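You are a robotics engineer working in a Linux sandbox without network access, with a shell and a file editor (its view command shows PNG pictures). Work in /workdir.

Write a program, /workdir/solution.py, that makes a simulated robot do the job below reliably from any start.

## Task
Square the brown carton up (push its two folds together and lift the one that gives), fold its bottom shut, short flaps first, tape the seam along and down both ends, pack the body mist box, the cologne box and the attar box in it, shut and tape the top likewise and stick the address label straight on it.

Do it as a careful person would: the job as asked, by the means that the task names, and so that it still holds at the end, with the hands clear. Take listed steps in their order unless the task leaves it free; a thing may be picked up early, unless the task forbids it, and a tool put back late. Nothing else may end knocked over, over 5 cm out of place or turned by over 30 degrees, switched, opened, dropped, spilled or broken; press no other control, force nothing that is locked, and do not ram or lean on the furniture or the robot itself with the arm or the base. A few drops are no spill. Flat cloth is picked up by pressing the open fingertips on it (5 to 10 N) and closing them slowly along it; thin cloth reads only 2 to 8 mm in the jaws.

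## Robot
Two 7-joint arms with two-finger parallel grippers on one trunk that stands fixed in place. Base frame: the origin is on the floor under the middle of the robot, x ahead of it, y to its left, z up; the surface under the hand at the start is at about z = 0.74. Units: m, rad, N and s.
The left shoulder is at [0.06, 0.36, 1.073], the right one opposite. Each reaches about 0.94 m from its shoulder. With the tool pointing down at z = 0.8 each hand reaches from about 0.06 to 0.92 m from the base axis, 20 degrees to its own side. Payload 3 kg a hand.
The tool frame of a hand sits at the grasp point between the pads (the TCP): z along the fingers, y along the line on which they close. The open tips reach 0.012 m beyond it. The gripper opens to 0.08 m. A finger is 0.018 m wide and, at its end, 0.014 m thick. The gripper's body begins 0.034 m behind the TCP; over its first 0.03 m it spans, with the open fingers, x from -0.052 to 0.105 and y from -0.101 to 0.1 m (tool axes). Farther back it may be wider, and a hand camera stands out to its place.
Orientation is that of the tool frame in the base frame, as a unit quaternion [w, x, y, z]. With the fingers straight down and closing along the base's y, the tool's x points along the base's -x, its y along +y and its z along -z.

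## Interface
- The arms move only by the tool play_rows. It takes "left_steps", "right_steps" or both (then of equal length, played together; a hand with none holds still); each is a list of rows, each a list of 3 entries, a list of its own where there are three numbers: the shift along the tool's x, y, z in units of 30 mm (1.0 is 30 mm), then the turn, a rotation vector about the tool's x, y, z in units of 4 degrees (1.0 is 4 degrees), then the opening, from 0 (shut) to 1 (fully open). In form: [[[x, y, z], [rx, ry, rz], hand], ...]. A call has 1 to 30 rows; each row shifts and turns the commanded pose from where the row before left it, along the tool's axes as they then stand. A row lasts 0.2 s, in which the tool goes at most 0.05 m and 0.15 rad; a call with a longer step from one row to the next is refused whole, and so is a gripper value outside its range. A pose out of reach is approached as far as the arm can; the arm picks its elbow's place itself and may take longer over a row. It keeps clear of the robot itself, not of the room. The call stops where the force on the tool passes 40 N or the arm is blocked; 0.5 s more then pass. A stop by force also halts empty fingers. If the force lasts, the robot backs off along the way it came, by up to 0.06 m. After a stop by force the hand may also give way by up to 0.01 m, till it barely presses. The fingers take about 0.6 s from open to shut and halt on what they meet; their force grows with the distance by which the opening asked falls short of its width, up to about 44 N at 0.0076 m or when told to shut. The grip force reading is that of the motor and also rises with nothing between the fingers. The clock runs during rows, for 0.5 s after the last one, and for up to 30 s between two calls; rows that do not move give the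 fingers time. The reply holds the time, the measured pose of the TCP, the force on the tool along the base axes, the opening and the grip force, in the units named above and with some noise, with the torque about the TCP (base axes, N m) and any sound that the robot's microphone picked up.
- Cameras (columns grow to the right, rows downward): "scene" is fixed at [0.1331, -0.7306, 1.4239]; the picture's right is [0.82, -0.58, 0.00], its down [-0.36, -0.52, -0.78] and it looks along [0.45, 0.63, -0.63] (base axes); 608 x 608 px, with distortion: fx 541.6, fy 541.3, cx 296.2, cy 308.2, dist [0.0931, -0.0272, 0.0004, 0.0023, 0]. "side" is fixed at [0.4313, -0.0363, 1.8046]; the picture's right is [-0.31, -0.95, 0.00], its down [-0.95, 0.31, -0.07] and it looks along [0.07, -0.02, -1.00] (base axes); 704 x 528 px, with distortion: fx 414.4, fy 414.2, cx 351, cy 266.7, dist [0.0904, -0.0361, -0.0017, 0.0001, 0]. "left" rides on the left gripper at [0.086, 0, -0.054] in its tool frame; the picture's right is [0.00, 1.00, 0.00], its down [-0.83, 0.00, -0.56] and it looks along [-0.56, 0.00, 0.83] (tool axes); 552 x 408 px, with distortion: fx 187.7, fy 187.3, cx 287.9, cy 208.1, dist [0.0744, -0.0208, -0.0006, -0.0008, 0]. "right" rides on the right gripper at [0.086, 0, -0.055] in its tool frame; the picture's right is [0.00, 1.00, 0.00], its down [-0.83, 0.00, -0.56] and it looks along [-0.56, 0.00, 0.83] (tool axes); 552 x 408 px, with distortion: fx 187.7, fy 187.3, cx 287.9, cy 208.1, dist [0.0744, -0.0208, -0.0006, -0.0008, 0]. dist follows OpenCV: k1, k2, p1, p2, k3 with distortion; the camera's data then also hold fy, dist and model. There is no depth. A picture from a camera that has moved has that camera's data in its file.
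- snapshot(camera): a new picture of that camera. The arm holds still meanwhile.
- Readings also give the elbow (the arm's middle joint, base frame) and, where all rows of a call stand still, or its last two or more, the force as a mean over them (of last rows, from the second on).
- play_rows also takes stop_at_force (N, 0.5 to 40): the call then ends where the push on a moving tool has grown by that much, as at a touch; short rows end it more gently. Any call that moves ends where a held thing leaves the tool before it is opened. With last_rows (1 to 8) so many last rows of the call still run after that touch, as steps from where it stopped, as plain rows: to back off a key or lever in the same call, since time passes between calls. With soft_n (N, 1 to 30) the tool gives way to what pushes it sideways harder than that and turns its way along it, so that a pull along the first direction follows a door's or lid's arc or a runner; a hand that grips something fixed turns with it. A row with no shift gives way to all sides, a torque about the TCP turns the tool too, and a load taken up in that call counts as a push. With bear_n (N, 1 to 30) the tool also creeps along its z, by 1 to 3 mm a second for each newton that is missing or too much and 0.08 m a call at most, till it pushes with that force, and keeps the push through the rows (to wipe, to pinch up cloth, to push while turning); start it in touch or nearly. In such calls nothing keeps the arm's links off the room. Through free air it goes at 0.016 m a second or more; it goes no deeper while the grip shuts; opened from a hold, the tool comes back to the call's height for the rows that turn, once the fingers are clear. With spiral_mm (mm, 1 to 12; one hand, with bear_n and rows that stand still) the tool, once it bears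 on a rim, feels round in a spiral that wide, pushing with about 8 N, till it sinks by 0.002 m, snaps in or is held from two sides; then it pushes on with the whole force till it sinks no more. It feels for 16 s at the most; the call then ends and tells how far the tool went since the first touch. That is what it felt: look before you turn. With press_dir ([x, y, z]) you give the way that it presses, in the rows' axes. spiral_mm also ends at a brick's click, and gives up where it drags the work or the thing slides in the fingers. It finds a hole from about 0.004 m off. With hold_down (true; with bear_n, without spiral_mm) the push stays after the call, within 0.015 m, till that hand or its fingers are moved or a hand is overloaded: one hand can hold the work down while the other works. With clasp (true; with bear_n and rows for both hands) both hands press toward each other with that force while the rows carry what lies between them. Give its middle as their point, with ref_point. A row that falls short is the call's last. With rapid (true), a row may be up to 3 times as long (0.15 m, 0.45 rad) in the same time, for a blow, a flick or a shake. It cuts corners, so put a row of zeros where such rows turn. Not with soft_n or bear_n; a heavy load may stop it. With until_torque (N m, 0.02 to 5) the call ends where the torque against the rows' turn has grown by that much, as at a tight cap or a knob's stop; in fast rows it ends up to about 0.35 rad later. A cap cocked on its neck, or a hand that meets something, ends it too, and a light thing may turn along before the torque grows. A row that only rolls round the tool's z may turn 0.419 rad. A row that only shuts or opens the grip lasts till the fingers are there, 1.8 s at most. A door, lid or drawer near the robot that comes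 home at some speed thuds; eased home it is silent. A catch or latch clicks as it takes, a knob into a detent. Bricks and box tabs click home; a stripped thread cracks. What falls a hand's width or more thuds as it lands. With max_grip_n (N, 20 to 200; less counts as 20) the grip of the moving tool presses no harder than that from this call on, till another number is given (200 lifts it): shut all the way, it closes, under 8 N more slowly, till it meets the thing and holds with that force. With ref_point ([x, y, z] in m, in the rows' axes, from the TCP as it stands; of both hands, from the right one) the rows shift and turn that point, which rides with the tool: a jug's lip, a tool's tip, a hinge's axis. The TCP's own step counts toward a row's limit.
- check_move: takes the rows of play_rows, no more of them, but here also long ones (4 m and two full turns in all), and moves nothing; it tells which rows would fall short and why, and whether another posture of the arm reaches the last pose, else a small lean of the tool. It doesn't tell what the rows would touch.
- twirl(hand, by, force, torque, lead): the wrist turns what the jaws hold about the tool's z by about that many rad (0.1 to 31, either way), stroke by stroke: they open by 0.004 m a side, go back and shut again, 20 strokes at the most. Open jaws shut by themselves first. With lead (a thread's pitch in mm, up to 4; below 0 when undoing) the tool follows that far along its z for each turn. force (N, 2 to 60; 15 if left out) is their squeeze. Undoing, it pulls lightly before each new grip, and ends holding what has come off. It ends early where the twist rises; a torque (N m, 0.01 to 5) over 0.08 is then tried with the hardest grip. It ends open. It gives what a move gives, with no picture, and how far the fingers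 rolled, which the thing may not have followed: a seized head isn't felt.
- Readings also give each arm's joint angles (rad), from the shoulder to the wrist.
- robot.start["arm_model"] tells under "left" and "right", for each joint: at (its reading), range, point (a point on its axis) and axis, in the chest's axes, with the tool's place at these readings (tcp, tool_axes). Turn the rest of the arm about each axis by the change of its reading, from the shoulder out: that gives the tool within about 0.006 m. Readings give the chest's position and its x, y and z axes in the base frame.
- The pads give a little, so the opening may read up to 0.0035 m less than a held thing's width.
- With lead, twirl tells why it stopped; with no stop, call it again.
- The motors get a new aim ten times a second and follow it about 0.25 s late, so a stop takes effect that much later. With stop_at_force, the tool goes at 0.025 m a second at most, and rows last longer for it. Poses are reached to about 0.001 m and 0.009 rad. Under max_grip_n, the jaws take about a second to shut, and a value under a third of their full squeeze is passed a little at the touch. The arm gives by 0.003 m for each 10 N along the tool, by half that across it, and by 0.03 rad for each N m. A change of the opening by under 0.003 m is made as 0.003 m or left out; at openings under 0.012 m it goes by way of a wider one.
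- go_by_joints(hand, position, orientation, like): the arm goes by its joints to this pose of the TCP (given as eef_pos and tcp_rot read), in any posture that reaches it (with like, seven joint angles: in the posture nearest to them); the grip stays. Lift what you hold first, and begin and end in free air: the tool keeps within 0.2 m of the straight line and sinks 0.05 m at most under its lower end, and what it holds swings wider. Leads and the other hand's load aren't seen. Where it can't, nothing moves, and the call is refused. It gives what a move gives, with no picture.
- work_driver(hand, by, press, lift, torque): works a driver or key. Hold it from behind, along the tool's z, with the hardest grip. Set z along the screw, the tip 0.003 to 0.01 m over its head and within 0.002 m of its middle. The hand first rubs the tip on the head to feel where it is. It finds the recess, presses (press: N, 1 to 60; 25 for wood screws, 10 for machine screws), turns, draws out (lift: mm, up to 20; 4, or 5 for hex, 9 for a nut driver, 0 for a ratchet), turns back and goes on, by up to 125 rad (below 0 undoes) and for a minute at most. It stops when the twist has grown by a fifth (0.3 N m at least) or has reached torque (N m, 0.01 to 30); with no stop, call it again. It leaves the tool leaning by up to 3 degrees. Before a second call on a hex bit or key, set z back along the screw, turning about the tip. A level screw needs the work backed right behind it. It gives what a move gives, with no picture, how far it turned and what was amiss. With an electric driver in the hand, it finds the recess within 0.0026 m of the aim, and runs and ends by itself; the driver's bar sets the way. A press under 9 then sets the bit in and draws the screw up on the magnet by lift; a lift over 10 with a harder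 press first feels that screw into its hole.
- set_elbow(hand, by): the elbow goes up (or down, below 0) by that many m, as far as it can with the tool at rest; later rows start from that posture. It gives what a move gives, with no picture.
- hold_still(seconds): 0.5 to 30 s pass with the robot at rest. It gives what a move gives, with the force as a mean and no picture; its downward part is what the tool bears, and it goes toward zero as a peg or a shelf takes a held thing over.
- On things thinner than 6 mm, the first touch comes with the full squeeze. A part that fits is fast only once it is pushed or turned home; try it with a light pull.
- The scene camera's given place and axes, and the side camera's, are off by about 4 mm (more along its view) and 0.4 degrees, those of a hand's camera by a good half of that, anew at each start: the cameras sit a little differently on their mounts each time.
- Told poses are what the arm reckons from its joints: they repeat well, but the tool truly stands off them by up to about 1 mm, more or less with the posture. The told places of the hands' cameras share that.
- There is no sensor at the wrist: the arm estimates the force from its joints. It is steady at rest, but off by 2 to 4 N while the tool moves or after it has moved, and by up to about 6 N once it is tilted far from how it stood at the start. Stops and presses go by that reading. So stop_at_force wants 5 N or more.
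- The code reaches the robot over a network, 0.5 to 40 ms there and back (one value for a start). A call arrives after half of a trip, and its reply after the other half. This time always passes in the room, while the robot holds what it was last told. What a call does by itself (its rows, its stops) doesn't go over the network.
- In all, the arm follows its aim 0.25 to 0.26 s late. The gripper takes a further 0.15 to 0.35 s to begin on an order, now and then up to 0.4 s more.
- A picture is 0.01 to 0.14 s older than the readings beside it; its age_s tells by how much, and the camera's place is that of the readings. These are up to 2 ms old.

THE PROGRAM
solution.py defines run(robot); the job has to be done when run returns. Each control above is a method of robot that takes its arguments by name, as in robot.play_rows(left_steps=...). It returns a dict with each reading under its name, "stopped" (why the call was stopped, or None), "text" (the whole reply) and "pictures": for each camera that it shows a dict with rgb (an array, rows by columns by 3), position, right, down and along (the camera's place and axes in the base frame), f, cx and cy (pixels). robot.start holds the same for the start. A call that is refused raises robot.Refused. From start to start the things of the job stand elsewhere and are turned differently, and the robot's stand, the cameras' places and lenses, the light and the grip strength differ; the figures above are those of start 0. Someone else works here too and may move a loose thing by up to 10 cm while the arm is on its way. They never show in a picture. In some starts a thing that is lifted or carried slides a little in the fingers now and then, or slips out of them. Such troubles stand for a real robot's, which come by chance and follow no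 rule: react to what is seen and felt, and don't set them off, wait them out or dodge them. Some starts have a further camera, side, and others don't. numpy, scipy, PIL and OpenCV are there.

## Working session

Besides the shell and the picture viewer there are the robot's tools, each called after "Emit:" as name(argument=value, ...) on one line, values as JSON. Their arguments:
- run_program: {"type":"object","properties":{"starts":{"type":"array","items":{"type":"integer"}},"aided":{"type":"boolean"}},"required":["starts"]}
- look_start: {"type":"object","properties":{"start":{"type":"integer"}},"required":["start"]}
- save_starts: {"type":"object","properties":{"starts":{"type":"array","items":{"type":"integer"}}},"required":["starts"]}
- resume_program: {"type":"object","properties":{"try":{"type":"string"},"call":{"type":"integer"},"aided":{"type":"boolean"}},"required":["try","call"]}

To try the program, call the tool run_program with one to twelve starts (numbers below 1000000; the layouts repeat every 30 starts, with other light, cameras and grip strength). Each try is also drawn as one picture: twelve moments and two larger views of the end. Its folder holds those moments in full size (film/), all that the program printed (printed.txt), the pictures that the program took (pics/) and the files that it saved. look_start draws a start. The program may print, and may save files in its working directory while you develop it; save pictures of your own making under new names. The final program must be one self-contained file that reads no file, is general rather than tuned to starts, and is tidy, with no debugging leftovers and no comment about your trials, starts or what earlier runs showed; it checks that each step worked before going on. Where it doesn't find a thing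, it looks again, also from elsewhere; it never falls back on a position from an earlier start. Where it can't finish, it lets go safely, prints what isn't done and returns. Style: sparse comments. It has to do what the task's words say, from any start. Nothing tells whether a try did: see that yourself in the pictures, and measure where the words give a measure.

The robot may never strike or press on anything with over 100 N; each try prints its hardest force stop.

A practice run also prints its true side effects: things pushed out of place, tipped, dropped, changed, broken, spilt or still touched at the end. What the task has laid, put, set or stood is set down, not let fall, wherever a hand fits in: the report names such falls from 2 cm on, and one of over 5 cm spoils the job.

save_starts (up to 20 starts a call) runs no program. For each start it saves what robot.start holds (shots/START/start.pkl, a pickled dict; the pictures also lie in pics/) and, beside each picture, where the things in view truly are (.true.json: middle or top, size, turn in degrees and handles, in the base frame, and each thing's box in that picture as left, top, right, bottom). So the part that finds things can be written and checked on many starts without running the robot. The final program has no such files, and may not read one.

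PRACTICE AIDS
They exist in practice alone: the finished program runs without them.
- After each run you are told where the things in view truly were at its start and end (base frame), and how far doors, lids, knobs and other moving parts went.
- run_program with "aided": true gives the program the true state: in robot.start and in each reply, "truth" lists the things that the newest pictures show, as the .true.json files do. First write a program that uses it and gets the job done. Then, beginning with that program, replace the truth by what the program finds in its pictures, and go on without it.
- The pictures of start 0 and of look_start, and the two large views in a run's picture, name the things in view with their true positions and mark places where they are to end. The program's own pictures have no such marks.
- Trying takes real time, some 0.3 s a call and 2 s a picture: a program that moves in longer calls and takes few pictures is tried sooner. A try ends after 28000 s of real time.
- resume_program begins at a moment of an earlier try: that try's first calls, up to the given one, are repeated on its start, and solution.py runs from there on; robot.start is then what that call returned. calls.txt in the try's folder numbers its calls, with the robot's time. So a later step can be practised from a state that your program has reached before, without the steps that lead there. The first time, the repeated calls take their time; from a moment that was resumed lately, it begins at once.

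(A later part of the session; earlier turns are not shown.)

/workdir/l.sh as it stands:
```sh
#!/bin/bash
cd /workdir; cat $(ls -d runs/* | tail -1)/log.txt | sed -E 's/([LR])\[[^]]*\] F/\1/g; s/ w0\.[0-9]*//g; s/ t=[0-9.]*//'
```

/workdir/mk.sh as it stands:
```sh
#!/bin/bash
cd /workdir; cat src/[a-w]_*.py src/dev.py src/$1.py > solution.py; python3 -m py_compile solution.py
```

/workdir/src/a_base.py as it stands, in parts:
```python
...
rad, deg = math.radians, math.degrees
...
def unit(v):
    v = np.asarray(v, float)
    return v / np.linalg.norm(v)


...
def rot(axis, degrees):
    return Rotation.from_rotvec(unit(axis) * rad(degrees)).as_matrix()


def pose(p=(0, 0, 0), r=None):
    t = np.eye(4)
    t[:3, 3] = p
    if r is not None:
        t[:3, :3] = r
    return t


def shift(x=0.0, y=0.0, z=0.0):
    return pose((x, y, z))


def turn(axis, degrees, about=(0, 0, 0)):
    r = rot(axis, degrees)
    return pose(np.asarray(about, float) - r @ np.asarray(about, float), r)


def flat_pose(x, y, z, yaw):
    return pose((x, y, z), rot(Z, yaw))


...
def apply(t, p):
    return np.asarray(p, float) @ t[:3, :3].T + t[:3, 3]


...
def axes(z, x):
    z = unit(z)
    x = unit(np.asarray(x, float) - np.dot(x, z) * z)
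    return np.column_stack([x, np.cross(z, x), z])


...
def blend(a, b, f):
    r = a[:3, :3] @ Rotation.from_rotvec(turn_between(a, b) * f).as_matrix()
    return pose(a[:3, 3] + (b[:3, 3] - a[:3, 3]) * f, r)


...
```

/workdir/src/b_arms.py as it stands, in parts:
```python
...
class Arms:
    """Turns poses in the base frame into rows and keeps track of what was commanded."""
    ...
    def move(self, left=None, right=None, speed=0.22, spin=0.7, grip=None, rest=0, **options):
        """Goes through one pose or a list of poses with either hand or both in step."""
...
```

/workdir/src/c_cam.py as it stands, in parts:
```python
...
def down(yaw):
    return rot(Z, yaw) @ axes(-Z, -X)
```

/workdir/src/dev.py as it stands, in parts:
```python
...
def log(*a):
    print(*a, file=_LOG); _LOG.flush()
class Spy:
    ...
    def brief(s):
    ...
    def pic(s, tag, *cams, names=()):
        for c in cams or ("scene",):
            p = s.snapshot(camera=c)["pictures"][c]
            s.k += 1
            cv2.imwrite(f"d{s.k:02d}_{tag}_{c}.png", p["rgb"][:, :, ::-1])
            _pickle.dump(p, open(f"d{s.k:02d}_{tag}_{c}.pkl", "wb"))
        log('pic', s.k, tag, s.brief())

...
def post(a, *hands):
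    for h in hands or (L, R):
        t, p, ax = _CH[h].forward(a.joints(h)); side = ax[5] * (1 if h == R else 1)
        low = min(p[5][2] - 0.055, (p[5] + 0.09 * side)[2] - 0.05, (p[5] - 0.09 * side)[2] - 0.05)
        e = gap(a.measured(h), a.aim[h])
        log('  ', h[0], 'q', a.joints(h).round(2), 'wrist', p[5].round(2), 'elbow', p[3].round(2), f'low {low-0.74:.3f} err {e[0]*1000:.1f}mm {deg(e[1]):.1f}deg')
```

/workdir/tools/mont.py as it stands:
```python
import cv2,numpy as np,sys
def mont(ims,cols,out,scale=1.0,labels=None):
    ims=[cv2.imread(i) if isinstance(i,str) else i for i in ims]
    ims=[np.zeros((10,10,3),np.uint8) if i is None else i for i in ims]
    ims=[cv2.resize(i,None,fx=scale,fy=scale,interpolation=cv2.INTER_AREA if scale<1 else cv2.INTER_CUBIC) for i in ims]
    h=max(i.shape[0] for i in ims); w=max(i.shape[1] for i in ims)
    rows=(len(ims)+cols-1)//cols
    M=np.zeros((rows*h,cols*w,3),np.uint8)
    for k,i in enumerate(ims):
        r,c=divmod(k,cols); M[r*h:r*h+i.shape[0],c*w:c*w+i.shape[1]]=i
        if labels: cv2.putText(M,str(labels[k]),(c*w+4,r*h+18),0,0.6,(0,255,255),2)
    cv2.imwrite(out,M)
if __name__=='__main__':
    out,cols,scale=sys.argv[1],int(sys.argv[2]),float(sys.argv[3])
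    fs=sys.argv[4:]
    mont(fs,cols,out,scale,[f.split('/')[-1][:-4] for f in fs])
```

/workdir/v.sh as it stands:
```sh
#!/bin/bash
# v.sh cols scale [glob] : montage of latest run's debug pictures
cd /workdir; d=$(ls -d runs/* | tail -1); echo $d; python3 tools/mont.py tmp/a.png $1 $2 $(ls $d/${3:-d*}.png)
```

View /workdir/tmp/a.png

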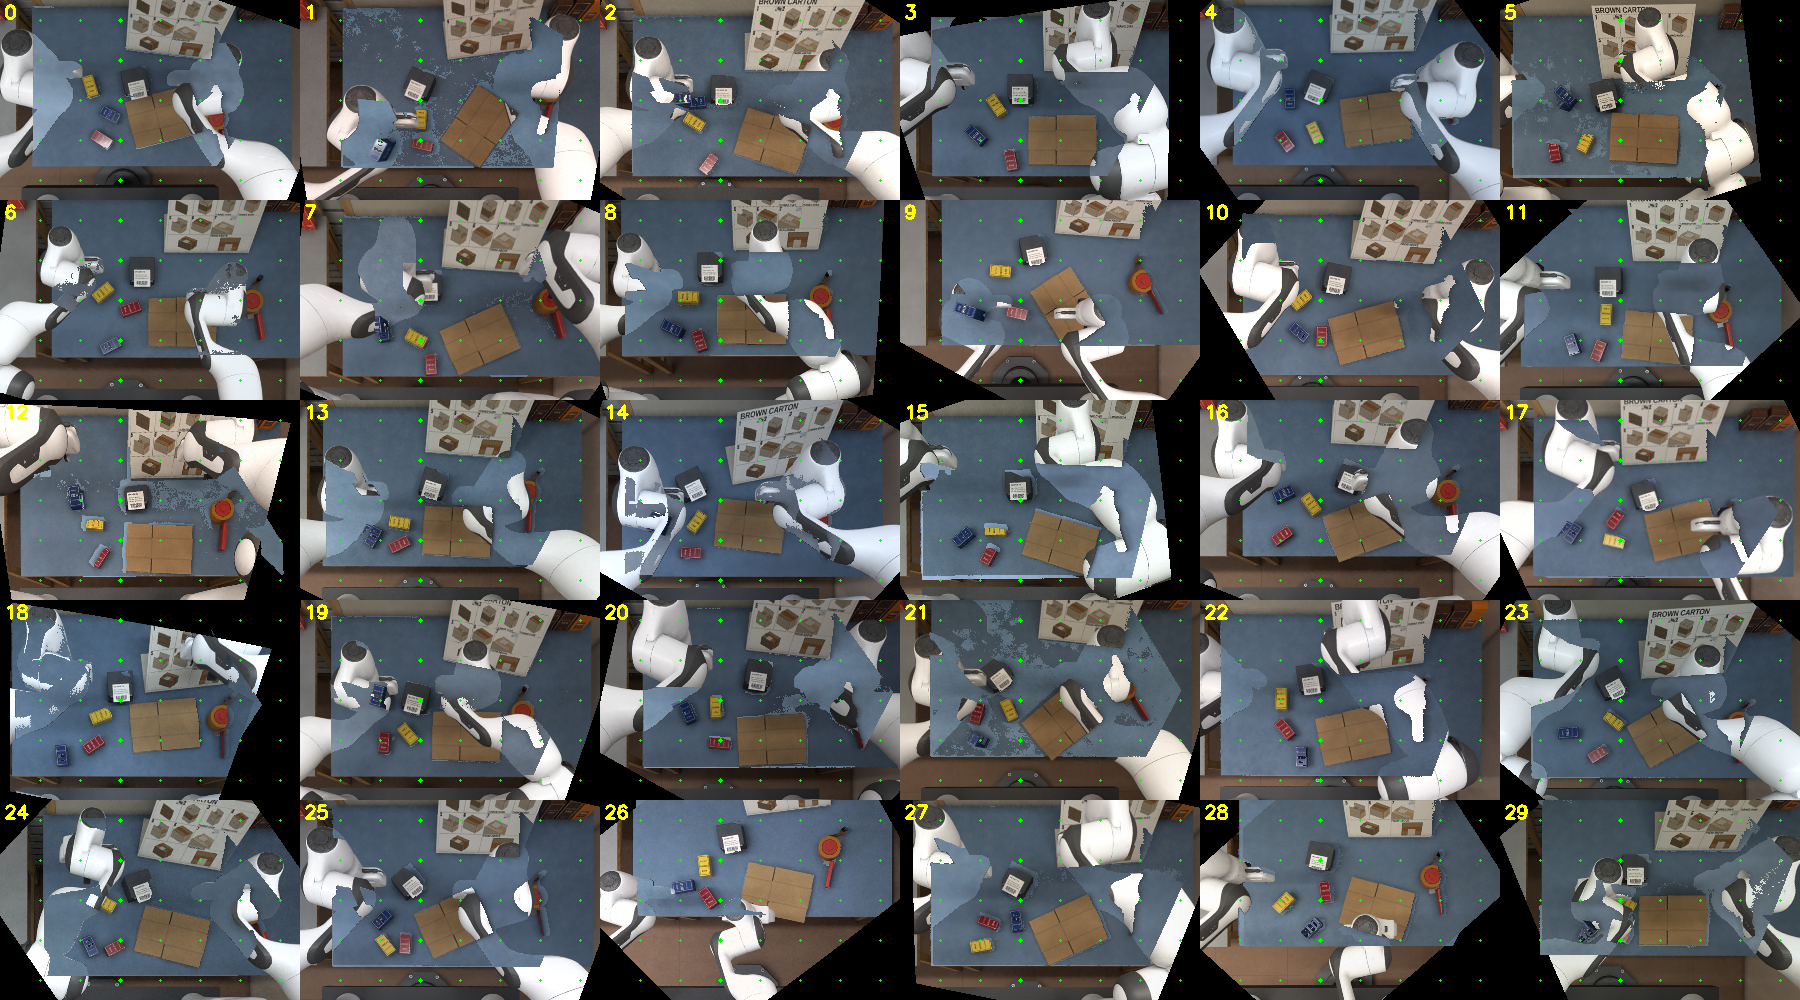

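```bash
cd /workdir
cat > src/x_steps.py <<'E'
sin=lambda d: math.sin(rad(d)); cos=lambda d: math.cos(rad(d))
def diag(t): return math.sqrt(0.2**2+0.14**2+2*0.2*0.14*cos(t))
def tip(sign,tl,off=0.009): return pose((0,0,0),axes([sign*sin(tl),0,-cos(tl)],[sign*cos(tl),0,sin(tl)]))@shift(-off,0,-0.012)
def erect(robot,a,C,P):
    lp=lambda x,z,tl=8: C@shift(x,0,z)@tip(1,tl)
    rp=lambda x,z,tl=20: C@shift(x,0,z)@tip(-1,tl)
    a.move(lp(-0.11,0.15),rp(0.25,0.15),grip={L:0.05,R:0.05})
    a.move(lp(-0.11,0.02),rp(0.25,0.02),speed=0.1)
    a.move(lp(-0.11,0.0035),rp(0.25,0.0085),speed=0.02,rest=2)
    a.move(lp(-0.096,0.0035),rp(0.235,0.0085),speed=0.02,rest=2)
    a.move(None,[rp(0.1+0.135*cos(t),0.004+0.14*sin(t)) for t in (5,10,15,20,25)],speed=0.04,rest=2)
    A=apply(C,(-0.096,0,0.0035)); B=apply(C,(0.1+0.135*cos(25),0,0.004+0.14*sin(25)))
    sl=deg(math.asin(unit(B-A)[2]))
    D0=pose((A+B)/2,C[:3,:3]@rot(Y,-sl))
    def both(D,t,tl=90,tr=90,off=0.009,ex=0): return D@shift(-diag(t)/2-ex)@tip(1,tl,off),D@shift(diag(t)/2+ex)@tip(-1,tr,off)
    D1=flat_pose(*P,0.74+0.22,-90)
    st=[both(blend(D0,D1,f),25+65*f,(8-sl)*(1-f)+90*f,(20+sl)*(1-f)+90*f) for f in np.linspace(0,1,11)[1:]]
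    a.move(*zip(*st),speed=0.08,spin=0.5,rest=2)
    a.move(*both(D1,134),speed=0.05,rest=2)
    a.move(*zip(*[both(D1@turn(X,-r),134) for r in range(10,91,10)]),speed=0.08,spin=0.5,rest=2)
    D2=flat_pose(*P,0.74+0.1225,-90)@turn(X,-90)
    a.move(*both(D2,134),speed=0.04,rest=2)
    a.move(*both(D2,60),speed=0.04,rest=2)
    a.move(*[shift(z=0.16)@t for t in both(D2,60,ex=0.02)])
def Ktrue(robot):
    t=robot.truth; robot.snapshot(camera='side'); robot.snapshot(camera='scene'); log(robot.brief())
    c=t['inside']; return flat_pose(*c['top'][:2],0.74,c['yaw'])
def pusher(K,out,dist,z,u,w,cam,tilt=0,op=0.08):
    out=np.asarray(out,float); r=axes(-Z*cos(tilt)-out*sin(tilt),cam); sg=-np.sign(r[:,1]@out)
    return K@pose(out*(dist-u)+Z*(z+w),r)@shift(0,-sg*(op/2+0.014),-0.012)
E
cat > src/x1.py <<'E'
def run(robot):
    robot=Spy(robot); a=Arms(robot); robot.snapshot(camera='scene')
    erect(robot,a,flat_pose(0.358,-0.123,0.74,-92.3),(0.36,-0.02)); K=Ktrue(robot); post(a)
    sh=lambda u,w: (pusher(K,-X,0.102,0.168,u,w,-Y),pusher(K,X,0.102,0.168,u,w,-Y))
    a.move(*sh(-0.03,0.11),grip={L:0.08,R:0.08}); post(a)
    for u,w in ((-0.02,0.045),(0.028,0.032),(0.028,0.0),(0.024,-0.024)): a.move(*sh(u,w),speed=0.04,rest=2)
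    robot.pic('short'); post(a)
    a.move(*sh(0.02,0.1),speed=0.1,rest=2); K=Ktrue(robot)
    lo=lambda u,w: (pusher(K,-Y,0.072,0.1715,u,w,X,20),pusher(K,Y,0.072,0.1715,u,w,X,20))
    a.move(*lo(-0.05,0.1)); post(a); robot.pic('pre')
    for u,w in ((-0.02,0.045),(0.028,0.032),(0.028,0.01),(0.028,0.002)): a.move(*lo(u,w),speed=0.04,rest=2)
    robot.pic('long'); post(a)
    a.move(*lo(0.0,0.08),speed=0.1,rest=2); a.move(None,pose((0.5,-0.4,1.0),down(0))); K=Ktrue(robot); robot.pic('rest')
    H=lambda w: K@pose((0.02,0,0.1735+0.012+w),axes(-Z,X))
    a.move(H(0.07),grip={L:0.06})
    for w in (0.02,0.005,0.002,0,-0.002,-0.004,-0.006): a.move(H(w),speed=0.03,rest=2)
    robot.pic('hold'); post(a)
    a.last=robot.hold_still(seconds=20)
E
sed -i 's#src/dev.py src/\$1.py#src/dev.py src/x_steps.py src/$1.py#' mk.sh; ./mk.sh x1
```

```text
(no output)
```

Emit:
resume_program(try="006_start12", call=15, aided=true)

```text
start 12: the program ran to its end; ended at 129 s after 45 calls; force stops 8, the hardest at 50 N; side effects: wk carton front bottom is still touched; picture: runs/013_start12/film.png
truly, at the start (base frame, m): brown carton middle [0.358, -0.123, 0.742], turned -92.0 degrees; body mist box middle [0.31, 0.092, 0.758], turned -124.0 degrees; brown carton inside top [0.313, -0.121, 0.813], turned -92.0 degrees; cologne box middle [0.472, 0.125, 0.758], turned -6.0 degrees; attar box middle [0.6, 0.212, 0.758], turned 97.0 degrees; address label middle [0.556, -0.081, 0.815], turned -84.0 degrees; carton leaflet middle [0.803, -0.255, 0.873], turned -89.0 degrees; brown carton back top flap middle [0.438, -0.266, 0.751], turned to 0.0 degrees (shut 90.0, open 0.0); red tape gun middle [0.492, -0.5, 0.769], turned -6.0 degrees; label feeder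 middle [0.599, -0.076, 0.777], turned -84.0 degrees; brown carton back wall middle [0.352, -0.262, 0.751], turned to 178.0 degrees (shut 90.0, open 0.0); brown carton front top flap middle [0.444, -0.126, 0.742], turned to 0.0 degrees (shut 90.0, open 0.0); brown carton left top flap middle [0.441, -0.096, 0.748], turned to 0.0 degrees (shut 90.0, open 0.0); brown carton left wall middle [0.359, -0.092, 0.748], turned to 2.0 degrees (shut 90.0, open 0.0); brown carton back bottom flap middle [0.266, -0.259, 0.751], turned to 0.0 degrees (shut 90.0, open 0.0)
truly, at the end (base frame, m): brown carton middle [0.297, -0.204, 0.858], turned -163.0 degrees; body mist box middle [0.76, 0.1, 0.758], turned -90.0 degrees; brown carton inside top [0.318, -0.272, 0.904], turned -163.0 degrees; cologne box middle [0.76, 0.199, 0.758], turned 90.0 degrees; attar box middle [0.76, 0.3, 0.758], turned 90.0 degrees; address label middle [0.554, -0.086, 0.815], turned -82.0 degrees; brown carton front bottom flap middle [0.304, -0.227, 0.934], turned to 46.3 degrees (shut 90.0, open 0.0); brown carton left bottom flap middle [0.41, -0.243, 0.942], turned to -1.9 degrees (shut 90.0, open 0.0); brown carton left wall middle [0.409, -0.245, 0.86], turned to 84.2 degrees (shut 90.0, open 0.0); brown carton front top flap middle [0.301, -0.216, 0.774], turned to 18.1 degrees (shut 90.0, open 0.0); brown carton right bottom flap middle [0.213, -0.302, 0.942], turned to -1.2 degrees (shut 90.0, open 0.0); brown carton back bottom flap middle [0.325, -0.344, 0.948], turned to -1.0 degrees (shut 90.0, open 0.0); brown carton right wall middle [0.214, -0.304, 0.86], turned to 84.2 degrees (shut 90.0, open 0.0); brown carton left top flap middle [0.411, -0.247, 0.777], turned to -1.6 degrees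 (shut 90.0, open 0.0); brown carton back wall middle [0.326, -0.345, 0.861], turned to 95.8 degrees (shut 90.0, open 0.0); brown carton back top flap middle [0.325, -0.342, 0.775], turned to 8.1 degrees (shut 90.0, open 0.0)
truly, parts that move: brown carton back top flap turns from 90 (shut) to 0 (open) degrees: 0 at the start, 0 to 18.7 on the way, 8.1 at the end; brown carton back wall turns from 90 (shut) to 0 (open) degrees: 178 at the start, 45 to 178 on the way, 95.8 at the end; brown carton front top flap turns from 90 (shut) to 0 (open) degrees: 0 at the start, -2.3 to 19.2 on the way, 18.1 at the end; brown carton left top flap turns from 90 (shut) to 0 (open) degrees: 0 at the start, -3.7 to 0 on the way, -1.6 at the end; brown carton left wall turns from 90 (shut) to 0 (open) degrees: 2 at the start, 2 to 135 on the way, 84.2 at the end; brown carton back bottom flap turns from 90 (shut) to 0 (open) degrees: 0 at the start, -1.1 to 0 on the way, -1 at the end; brown carton left bottom flap turns from 90 (shut) to 0 (open) degrees: 0 at the start, -1.9 to 1 on the way, -1.9 at the end; brown carton front bottom flap turns from 90 (shut) to 0 (open) degrees: 0 at the start, -4.4 to 46.3 on the way, 46.3 at the end
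```

```bash
cd /workdir; ./v.sh 5 0.6; ./l.sh
```

```text
runs/013_start12
#2 L[-0.1,0.3,-0.2] R[-0.7,-0.2,-0.6] 
#3 L[-1.2,-1.8,-0.4] R[-0.4,-0.9,0.9] 
#4 L[-1.6,-0.8,0.5] R[-0.3,0.0,0.7] 
#5 L[-0.4,12.8,0.6] R[-1.2,-13.3,-0.2] 
#6 R[-0.8,-11.1,3.2] | rw=26
#7 L[-3.8,2.9,-1.6] R[-0.1,-1.3,-1.7] | rw=93
#8 L[-3.2,10.0,-1.9] R[-0.8,-6.7,-1.5] | rw=135
#9 L[-2.8,10.7,-2.9] R[-0.5,-9.0,-1.4] 
#10 L[-3.7,8.5,-1.8] R[-1.5,-7.6,-2.2] 
#11 L[-2.0,0.7,0.0] R[0.0,1.0,-0.7] | rw=98
#12 L[-2.8,1.6,-2.5] R[-1.7,1.1,-1.4] 

   l q [ 2.2   0.45 -2.21  2.93  1.69  1.91  2.07] wrist [0.31 0.37 1.1 ] elbow [0.06 0.25 1.38] low 0.265 err 1.9mm 0.3deg
   r q [ 0.12 -0.27 -0.3   2.91  1.38  1.58  2.07] wrist [ 0.31 -0.41  1.1 ] elbow [ 0.05 -0.39  1.4 ] low 0.267 err 0.6mm 0.1deg
#15 L[-2.4,0.9,-1.2] R[0.1,2.4,-0.6] left hand out of reach, approached as far as the arm can: row 1 (row 1: joint 7 at its end (1 is at the should 
   l q [ 2.37  0.38 -2.38  2.93  1.66  1.82  2.07] wrist [0.31 0.37 1.1 ] elbow [0.06 0.28 1.39] low 0.266 err 122.8mm 152.6deg
   r q [ 0.12 -0.26 -0.3   2.87  1.3   1.6   2.  ] wrist [ 0.32 -0.41  1.11] elbow [ 0.06 -0.38  1.4 ] low 0.272 err 111.1mm 145.8deg
#16 L[-2.6,2.0,-0.6] R[-0.5,0.1,-1.3] | rb=3 carton=[0.29,0.009,0.861]y-132t90 rw=108
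#17 L[-3.3,2.7,8.6] R[0.6,-0.4,1.7] | fb=1 rb=1 carton=[0.286,-0.002,0.861]y-134t90 ft=-1 rw=120
#18 L[-0.9,6.9,3.7] R[-1.7,-3.9,-0.1] stopped in row 6 (left hand): the force on the tool passed its limit at 42 N (the readings are from after the  | fb=0 lb=1 rb=2 carton=[0.285,-0.017,0.861]y-138t90 ft=-2 rw=135
#19 L[-3.2,2.3,0.3] R[0.7,-0.1,0.5] left hand out of reach, approached as far as the arm can: row 3 (row 3: joint 1, 7 at its end (1 is at the sho | fb=1 lb=-1 rb=0 carton=[0.287,-0.013,0.861]y-139t90 ft=-0 rw=132
pic 1 short | carton=[0.288,-0.013,0.861]y-139t90
   l q [ 2.87  0.11 -2.42  2.89  2.17  1.33  2.07] wrist [0.3  0.25 1.06] elbow [0.1  0.31 1.39] low 0.241 err 92.9mm 136.3deg
   r q [ 0.32 -0.03 -0.1   2.75  1.38  1.41  1.66] wrist [ 0.36 -0.3   1.07] elbow [ 0.13 -0.35  1.39] low 0.248 err 85.5mm 122.6deg
#21 L[-1.8,1.7,-1.0] R[-1.2,2.0,-1.9] left hand out of reach, approached as far as the arm can: row 2 (row 2: joint 1, 7 at its end (1 is at the sho | carton=[0.296,-0.007,0.863]y-131t89 rw=112

#24 L[-2.8,2.5,-1.8] R[0.5,-0.1,-0.3] left hand out of reach, approached as far as the arm can: row 1 (row 1: joint 1, 7 at its end (1 is at the sho | carton=[0.295,-0.004,0.862]y-132t90 rw=110
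   l q [ 2.82  0.12 -2.44  2.92  2.12  1.37  2.07] wrist [0.29 0.27 1.06] elbow [0.1  0.32 1.39] low 0.238 err 154.9mm 166.5deg
   r q [ 0.25 -0.05 -0.16  2.79  1.3   1.43  1.5 ] wrist [ 0.35 -0.33  1.07] elbow [ 0.13 -0.36  1.39] low 0.248 err 162.9mm 177.9deg
pic 2 pre 
#26 L[-3.3,3.5,2.2] R[-0.7,-0.9,0.6] stopped in row 8 (right hand): the force on the tool passed its limit at 50 N (the readings are from after the | carton=[0.296,-0.014,0.862]y-148t90 ft=-1 rw=135
#27 L[-2.5,3.3,3.5] R[0.7,1.0,0.3] stopped in row 12 (left hand): the force on the tool passed its limit at 46 N (the readings are from after the | bb=-1 fb=-4 lb=1 carton=[0.318,-0.009,0.86]y-152t69 label=[0.554,-0.086,0.815]y-82t0 bt=19 ft=10 rt=-5
#28 L[-2.1,3.1,-0.2] R[0.3,-0.6,3.6] stopped in row 3 (left hand): the force on the tool passed its limit at 40 N (the readings are from after the  | fb=-0 carton=[0.314,-0.01,0.861]y-157t64 label=[0.556,-0.086,0.828]y-81t0 bt=8 ft=5 rt=-2
#29 L[0.1,3.5,1.1] R[-3.3,-3.9,2.2] stopped in row 4 (left hand): the force on the tool passed its limit at 50 N (the readings are from after the  | fb=4 rb=-1 carton=[0.311,-0.003,0.861]y-164t61 label=[0.567,-0.085,0.83]y-82t1 lt=-4 rt=-5
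pic 3 long 
   l q [ 2.59  0.53 -2.    2.74  1.6   1.27  1.53] wrist [0.3  0.18 1.13] elbow [-0.01  0.23  1.36] low 0.294 err 0.0mm 0.0deg
   r q [ 0.34  0.17 -0.01  2.32  0.65  1.46  0.19] wrist [ 0.47 -0.22  1.11] elbow [ 0.19 -0.32  1.37] low 0.291 err 0.0mm 0.0deg
#31 L[-0.5,0.5,1.0] R[-2.1,-0.5,4.7] stopped in row 6 (right hand): the force on the tool passed its limit at 48 N (the readings are from after the | carton=[0.311,0.006,0.872]y-173t63 label=[0.554,-0.086,0.815]y-82t1 ft=11
#32 R[0.4,0.9,-0.2] | fb=1 carton=[0.32,-0.078,0.861]y-165t90 ft=6 rw=85

pic 4 rest 
#36 L[-0.4,1.1,0.9] | carton=[0.289,-0.204,0.866]y-161t92 rw=86
#37 L[-0.6,-1.3,0.4] stopped in row 8 (left hand): the force on the tool passed its limit at 45 N (the readings are from after the  | carton=[0.298,-0.22,0.861]y-165t90
#38 L[-8.0,0.5,22.8] | fb=18 carton=[0.295,-0.204,0.859]y-165t89 ft=18 rt=-15 rw=85
#39 L[-10.1,1.3,28.4] | carton=[0.295,-0.203,0.858]y-165t89
#40 L[-12.3,0.9,31.7] | fb=19 carton=[0.294,-0.203,0.858]y-165t89 ft=19
#41 L[-11.7,1.8,35.0] | carton=[0.294,-0.203,0.857]y-164t88 bt=7 rw=84
#42 L[-3.1,-0.3,9.5] stopped in row 2 (left hand): the force on the tool passed its limit at 40 N (the readings are from after the  | fb=9 carton=[0.301,-0.225,0.861]y-165t90 ft=8
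#43 L[-6.7,1.3,32.8] | fb=39 lb=-1 carton=[0.297,-0.203,0.857]y-164t85 bt=8 ft=17 lt=-2
pic 5 hold 
   l q [ 2.34  0.99 -1.42  2.04  1.11  1.18  0.68] wrist [ 0.24 -0.11  1.13] elbow [-0.07  0.11  1.24] low 0.340 err 11.1mm 1.7deg
   r q [ 0.07 -0.23 -0.15  2.51 -0.08  0.87 -0.01] wrist [ 0.41 -0.39  1.21] elbow [ 0.07 -0.37  1.4 ] low 0.415 err 4.5mm 1.7deg
#45 L[-3.2,0.3,21.4] R[-0.4,0.6,0.8] | fb=46 lb=-2 carton=[0.297,-0.204,0.858]y-163t89 ft=18
```

View /workdir/tmp/a.png

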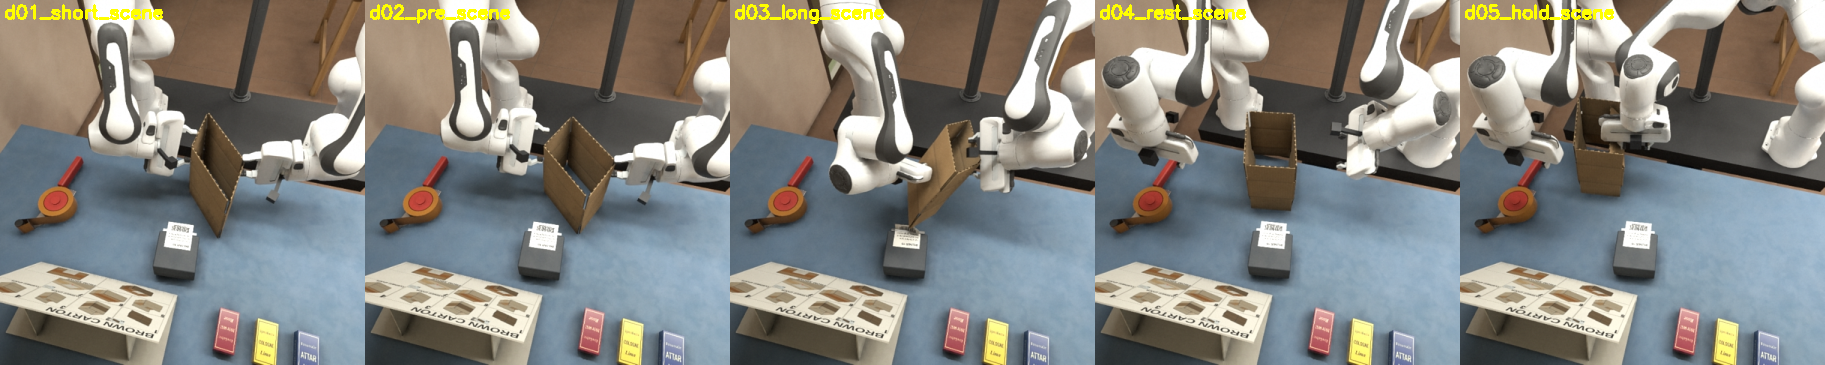

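```bash
cd /workdir && ls && ls src tools runs && cat mk.sh v.sh l.sh
```

```text
__pycache__
l.sh
mk.sh
pics
runs
shots
solution.py
src
start0
tmp
tools
v.sh
runs:
003_start0
004_start8
005_start12
006_start12
007_start12
008_start12
009_start12
010_start12
011_start12
012_start12
013_start12

src:
a_base.py
b_arms.py
c_cam.py
d_kin.py
dev.py
x0.py
x1.py
x_erect.py
x_steps.py

tools:
lib.py
mont.py
truth.py
#!/bin/bash
cd /workdir; cat src/[a-w]_*.py src/dev.py src/x_steps.py src/$1.py > solution.py; python3 -m py_compile solution.py
#!/bin/bash
# v.sh cols scale [glob] : montage of latest run's debug pictures
cd /workdir; d=$(ls -d runs/* | tail -1); echo $d; python3 tools/mont.py tmp/a.png $1 $2 $(ls $d/${3:-d*}.png)
#!/bin/bash
cd /workdir; cat $(ls -d runs/* | tail -1)/log.txt | sed -E 's/([LR])\[[^]]*\] F/\1/g; s/ w0\.[0-9]*//g; s/ t=[0-9.]*//'
```

```bash
cd /workdir && cat src/a_base.py src/b_arms.py src/c_cam.py src/d_kin.py
```

```text
import math

import cv2
import numpy as np
from scipy import ndimage, optimize
from scipy.spatial.transform import Rotation

L, R = "left", "right"
X, Y, Z = np.eye(3)
rad, deg = math.radians, math.degrees


class Failed(Exception):
    pass


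# ---------------------------------------------------------------- geometry

def vec(*a):
    return np.array(a, float)


def unit(v):
    v = np.asarray(v, float)
    return v / np.linalg.norm(v)


def wrap(a, period=360.0):
    return (a + period / 2) % period - period / 2


def rot(axis, degrees):
    return Rotation.from_rotvec(unit(axis) * rad(degrees)).as_matrix()


def pose(p=(0, 0, 0), r=None):
    t = np.eye(4)
    t[:3, 3] = p
    if r is not None:
        t[:3, :3] = r
    return t


def shift(x=0.0, y=0.0, z=0.0):
    return pose((x, y, z))


def turn(axis, degrees, about=(0, 0, 0)):
    r = rot(axis, degrees)
    return pose(np.asarray(about, float) - r @ np.asarray(about, float), r)


def flat_pose(x, y, z, yaw):
    return pose((x, y, z), rot(Z, yaw))


def inv(t):
    return pose(-t[:3, :3].T @ t[:3, 3], t[:3, :3].T)


def apply(t, p):
    return np.asarray(p, float) @ t[:3, :3].T + t[:3, 3]


def yaw_of(t):
    return deg(math.atan2(t[1, 0], t[0, 0]))


def axes(z, x):
    z = unit(z)
    x = unit(np.asarray(x, float) - np.dot(x, z) * z)
    return np.column_stack([x, np.cross(z, x), z])


def turn_between(a, b):
    return Rotation.from_matrix(a[:3, :3].T @ b[:3, :3]).as_rotvec()


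def blend(a, b, f):
    r = a[:3, :3] @ Rotation.from_rotvec(turn_between(a, b) * f).as_matrix()
    return pose(a[:3, 3] + (b[:3, 3] - a[:3, 3]) * f, r)


def gap(a, b):
    return np.linalg.norm(a[:3, 3] - b[:3, 3]), np.linalg.norm(turn_between(a, b))


# ---------------------------------------------------------------- arms

class Arms:
    """Turns poses in the base frame into rows and keeps track of what was commanded."""

    def __init__(self, robot):
        self.robot = robot
        self.last = robot.start
        self.aim = {h: self.measured(h) for h in (L, R)}
        self.opening = {h: min(1.0, self.width(h) / 0.08) for h in (L, R)}

    def measured(self, hand):
        w, x, y, z = self.last[hand + "_tcp_rot"]
        return pose(self.last[hand + "_eef_pos"], Rotation.from_quat([x, y, z, w]).as_matrix())

    def width(self, hand):
        return self.last[hand + "_grip_width"]

    def force(self, hand):
        return np.array(self.last[hand + "_wrist_force"])

    def joints(self, hand):
        return np.array(self.last[hand + "_joint angles"])

    def play(self, steps, **options):
        """steps: for each hand a list of (pose, opening), one for each row. Returns why it stopped."""
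        count = len(next(iter(steps.values())))
        size = math.ceil(count / math.ceil(count / 30))
        for first in range(0, count, size):
            rows = {}
            for hand, path in steps.items():
                at, rows[hand + "_steps"] = self.aim[hand], []
                for t, opening in path[first:first + size]:
                    move = at[:3, :3].T @ (t[:3, 3] - at[:3, 3]) / 0.03
                    spin = np.degrees(turn_between(at, t)) / 4
                    rows[hand + "_steps"].append([move.tolist(), spin.tolist(), float(opening)])
                    at = t
                self.aim[hand], self.opening[hand] = at, opening
            self.last = self.robot.play_rows(**rows, **options)
            if self.last["stopped"]:
                for hand in steps:
                    self.aim[hand] = self.measured(hand)
                return self.last["stopped"]
        return None

    def move(self, left=None, right=None, speed=0.22, spin=0.7, grip=None, rest=0, **options):
        """Goes through one pose or a list of poses with either hand or both in step."""
        paths = {h: [p] if isinstance(p, np.ndarray) else list(p)
                 for h, p in ((L, left), (R, right)) if p is not None}
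        opening = {h: (grip or {}).get(h, self.opening[h] * 0.08) / 0.08 for h in paths}
        at = {h: self.aim[h] for h in paths}
        steps = {h: [] for h in paths}
        for k in range(max(map(len, paths.values()))):
            to = {h: p[min(k, len(p) - 1)] for h, p in paths.items()}
            need = max(max(d / speed, a / spin) for d, a in (gap(at[h], to[h]) for h in paths))
            count = max(1, math.ceil(need / 0.2 - 1e-6))
            for h in paths:
                steps[h] += [(blend(at[h], to[h], (i + 1) / count), opening[h]) for i in range(count)]
            at = to
        for h in paths:
            steps[h] += steps[h][-1:] * rest
        return self.play(steps, **options)

    def grip(self, hand, width, rows=4, **options):
        self.play({hand: [(self.aim[hand], width / 0.08)] * rows}, **options)
        return self.width(hand)


# ---------------------------------------------------------------- cameras

CAMERA_IN_TOOL = pose((0.086, 0, -0.054), axes((-0.562, 0, 0.827), Y))


class Picture:
    def __init__(self, data):
        self.rgb = np.asarray(data["rgb"])
        self.at = np.asarray(data["position"], float)
        self.axes = np.column_stack([data["right"], data["down"], data["along"]]).astype(float)
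        self.k = np.array([[data["f"], 0, data["cx"]], [0, data.get("fy", data["f"]), data["cy"]], [0, 0, 1.0]])
        self.dist = np.asarray(data.get("dist", np.zeros(5)), float)

    def project(self, points):
        """Pixels of points, and whether they lie in the picture."""
        q = (np.asarray(points, float) - self.at) @ self.axes
        depth = np.maximum(q[..., 2], 1e-4)
        x, y = q[..., 0] / depth, q[..., 1] / depth
        r2 = np.minimum(x * x + y * y, 9.0)
        k1, k2, p1, p2, k3 = self.dist
        gain = 1 + r2 * (k1 + r2 * (k2 + r2 * k3))
        u = self.k[0, 0] * (x * gain + 2 * p1 * x * y + p2 * (r2 + 2 * x * x)) + self.k[0, 2]
        v = self.k[1, 1] * (y * gain + p1 * (r2 + 2 * y * y) + 2 * p2 * x * y) + self.k[1, 2]
        rising = 1 + r2 * (3 * k1 + r2 * (5 * k2 + r2 * 7 * k3)) > 0.2
        rows, cols = self.rgb.shape[:2]
        inside = (q[..., 2] > 0.01) & rising & (r2 < 9) & (u >= 0) & (u <= cols - 1) & (v >= 0) & (v <= rows - 1)
        return np.stack([u, v], -1), inside

    def rays(self, pixels):
        criteria = (cv2.TERM_CRITERIA_COUNT, 30, 0)
        n = cv2.undistortPointsIter(np.asarray(pixels, float).reshape(-1, 1, 2), self.k, self.dist, None, None, criteria)
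        return np.column_stack([n[:, 0], np.ones(len(n))]) @ self.axes.T

    def on_plane(self, pixels, frame):
        """Where the pixels' rays meet the x-y plane of a frame, in that frame."""
        start, way = apply(inv(frame), self.at), self.rays(pixels) @ frame[:3, :3]
        return (start - way * (start[2] / way[:, 2:]))[:, :2]

    def sample(self, points, image=None):
        image = self.rgb if image is None else image
        pixels, inside = self.project(points)
        grid = np.where(inside[..., None], pixels, -9).astype(np.float32)
        values = cv2.remap(image, grid.reshape(-1, grid.shape[-2], 2), None, cv2.INTER_LINEAR)
        return values.reshape(inside.shape + image.shape[2:]), inside

    def plan(self, frame, xs, ys, image=None):
        """The picture as seen on the x-y plane of a frame: columns along xs, rows along ys."""
        gx, gy = np.meshgrid(xs, ys)
        return self.sample(apply(frame, np.stack([gx, gy, 0 * gx], -1)), image)


def viewing(eye, target, fingers):
    """The tool pose whose camera looks from eye at target, with the fingers on the given side."""
    along = unit(np.subtract(target, eye))
    return pose(eye, axes(along, np.cross(fingers, along))) @ inv(CAMERA_IN_TOOL)


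def down(yaw):
    return rot(Z, yaw) @ axes(-Z, -X)


# ---------------------------------------------------------------- kinematics

class Chain:
    """One arm's joints, from the model that the robot tells."""

    def __init__(self, model, chest):
        self.at = np.array(model["at"])
        self.low, self.high = np.array(model["range"]).T
        self.points = np.array(model["point"]) + chest
        self.axes = np.array([unit(a) for a in model["axis"]])
        self.tool = pose(np.add(model["tcp"], chest), Rotation.from_matrix(np.array(model["tool_axes"]).T).as_matrix())

    def forward(self, joints):
        """The tool's pose, and each joint's point and axis."""
        turns = Rotation.from_rotvec(self.axes * (joints - self.at)[:, None]).as_matrix()
        r, p = np.eye(3), np.zeros(3)
        points, directions = np.empty((7, 3)), np.empty((7, 3))
        for i in range(7):
            points[i], directions[i] = r @ self.points[i] + p, r @ self.axes[i]
            r = r @ turns[i]
            p = points[i] - r @ self.points[i]
        return pose(p, r) @ self.tool, points, directions
```

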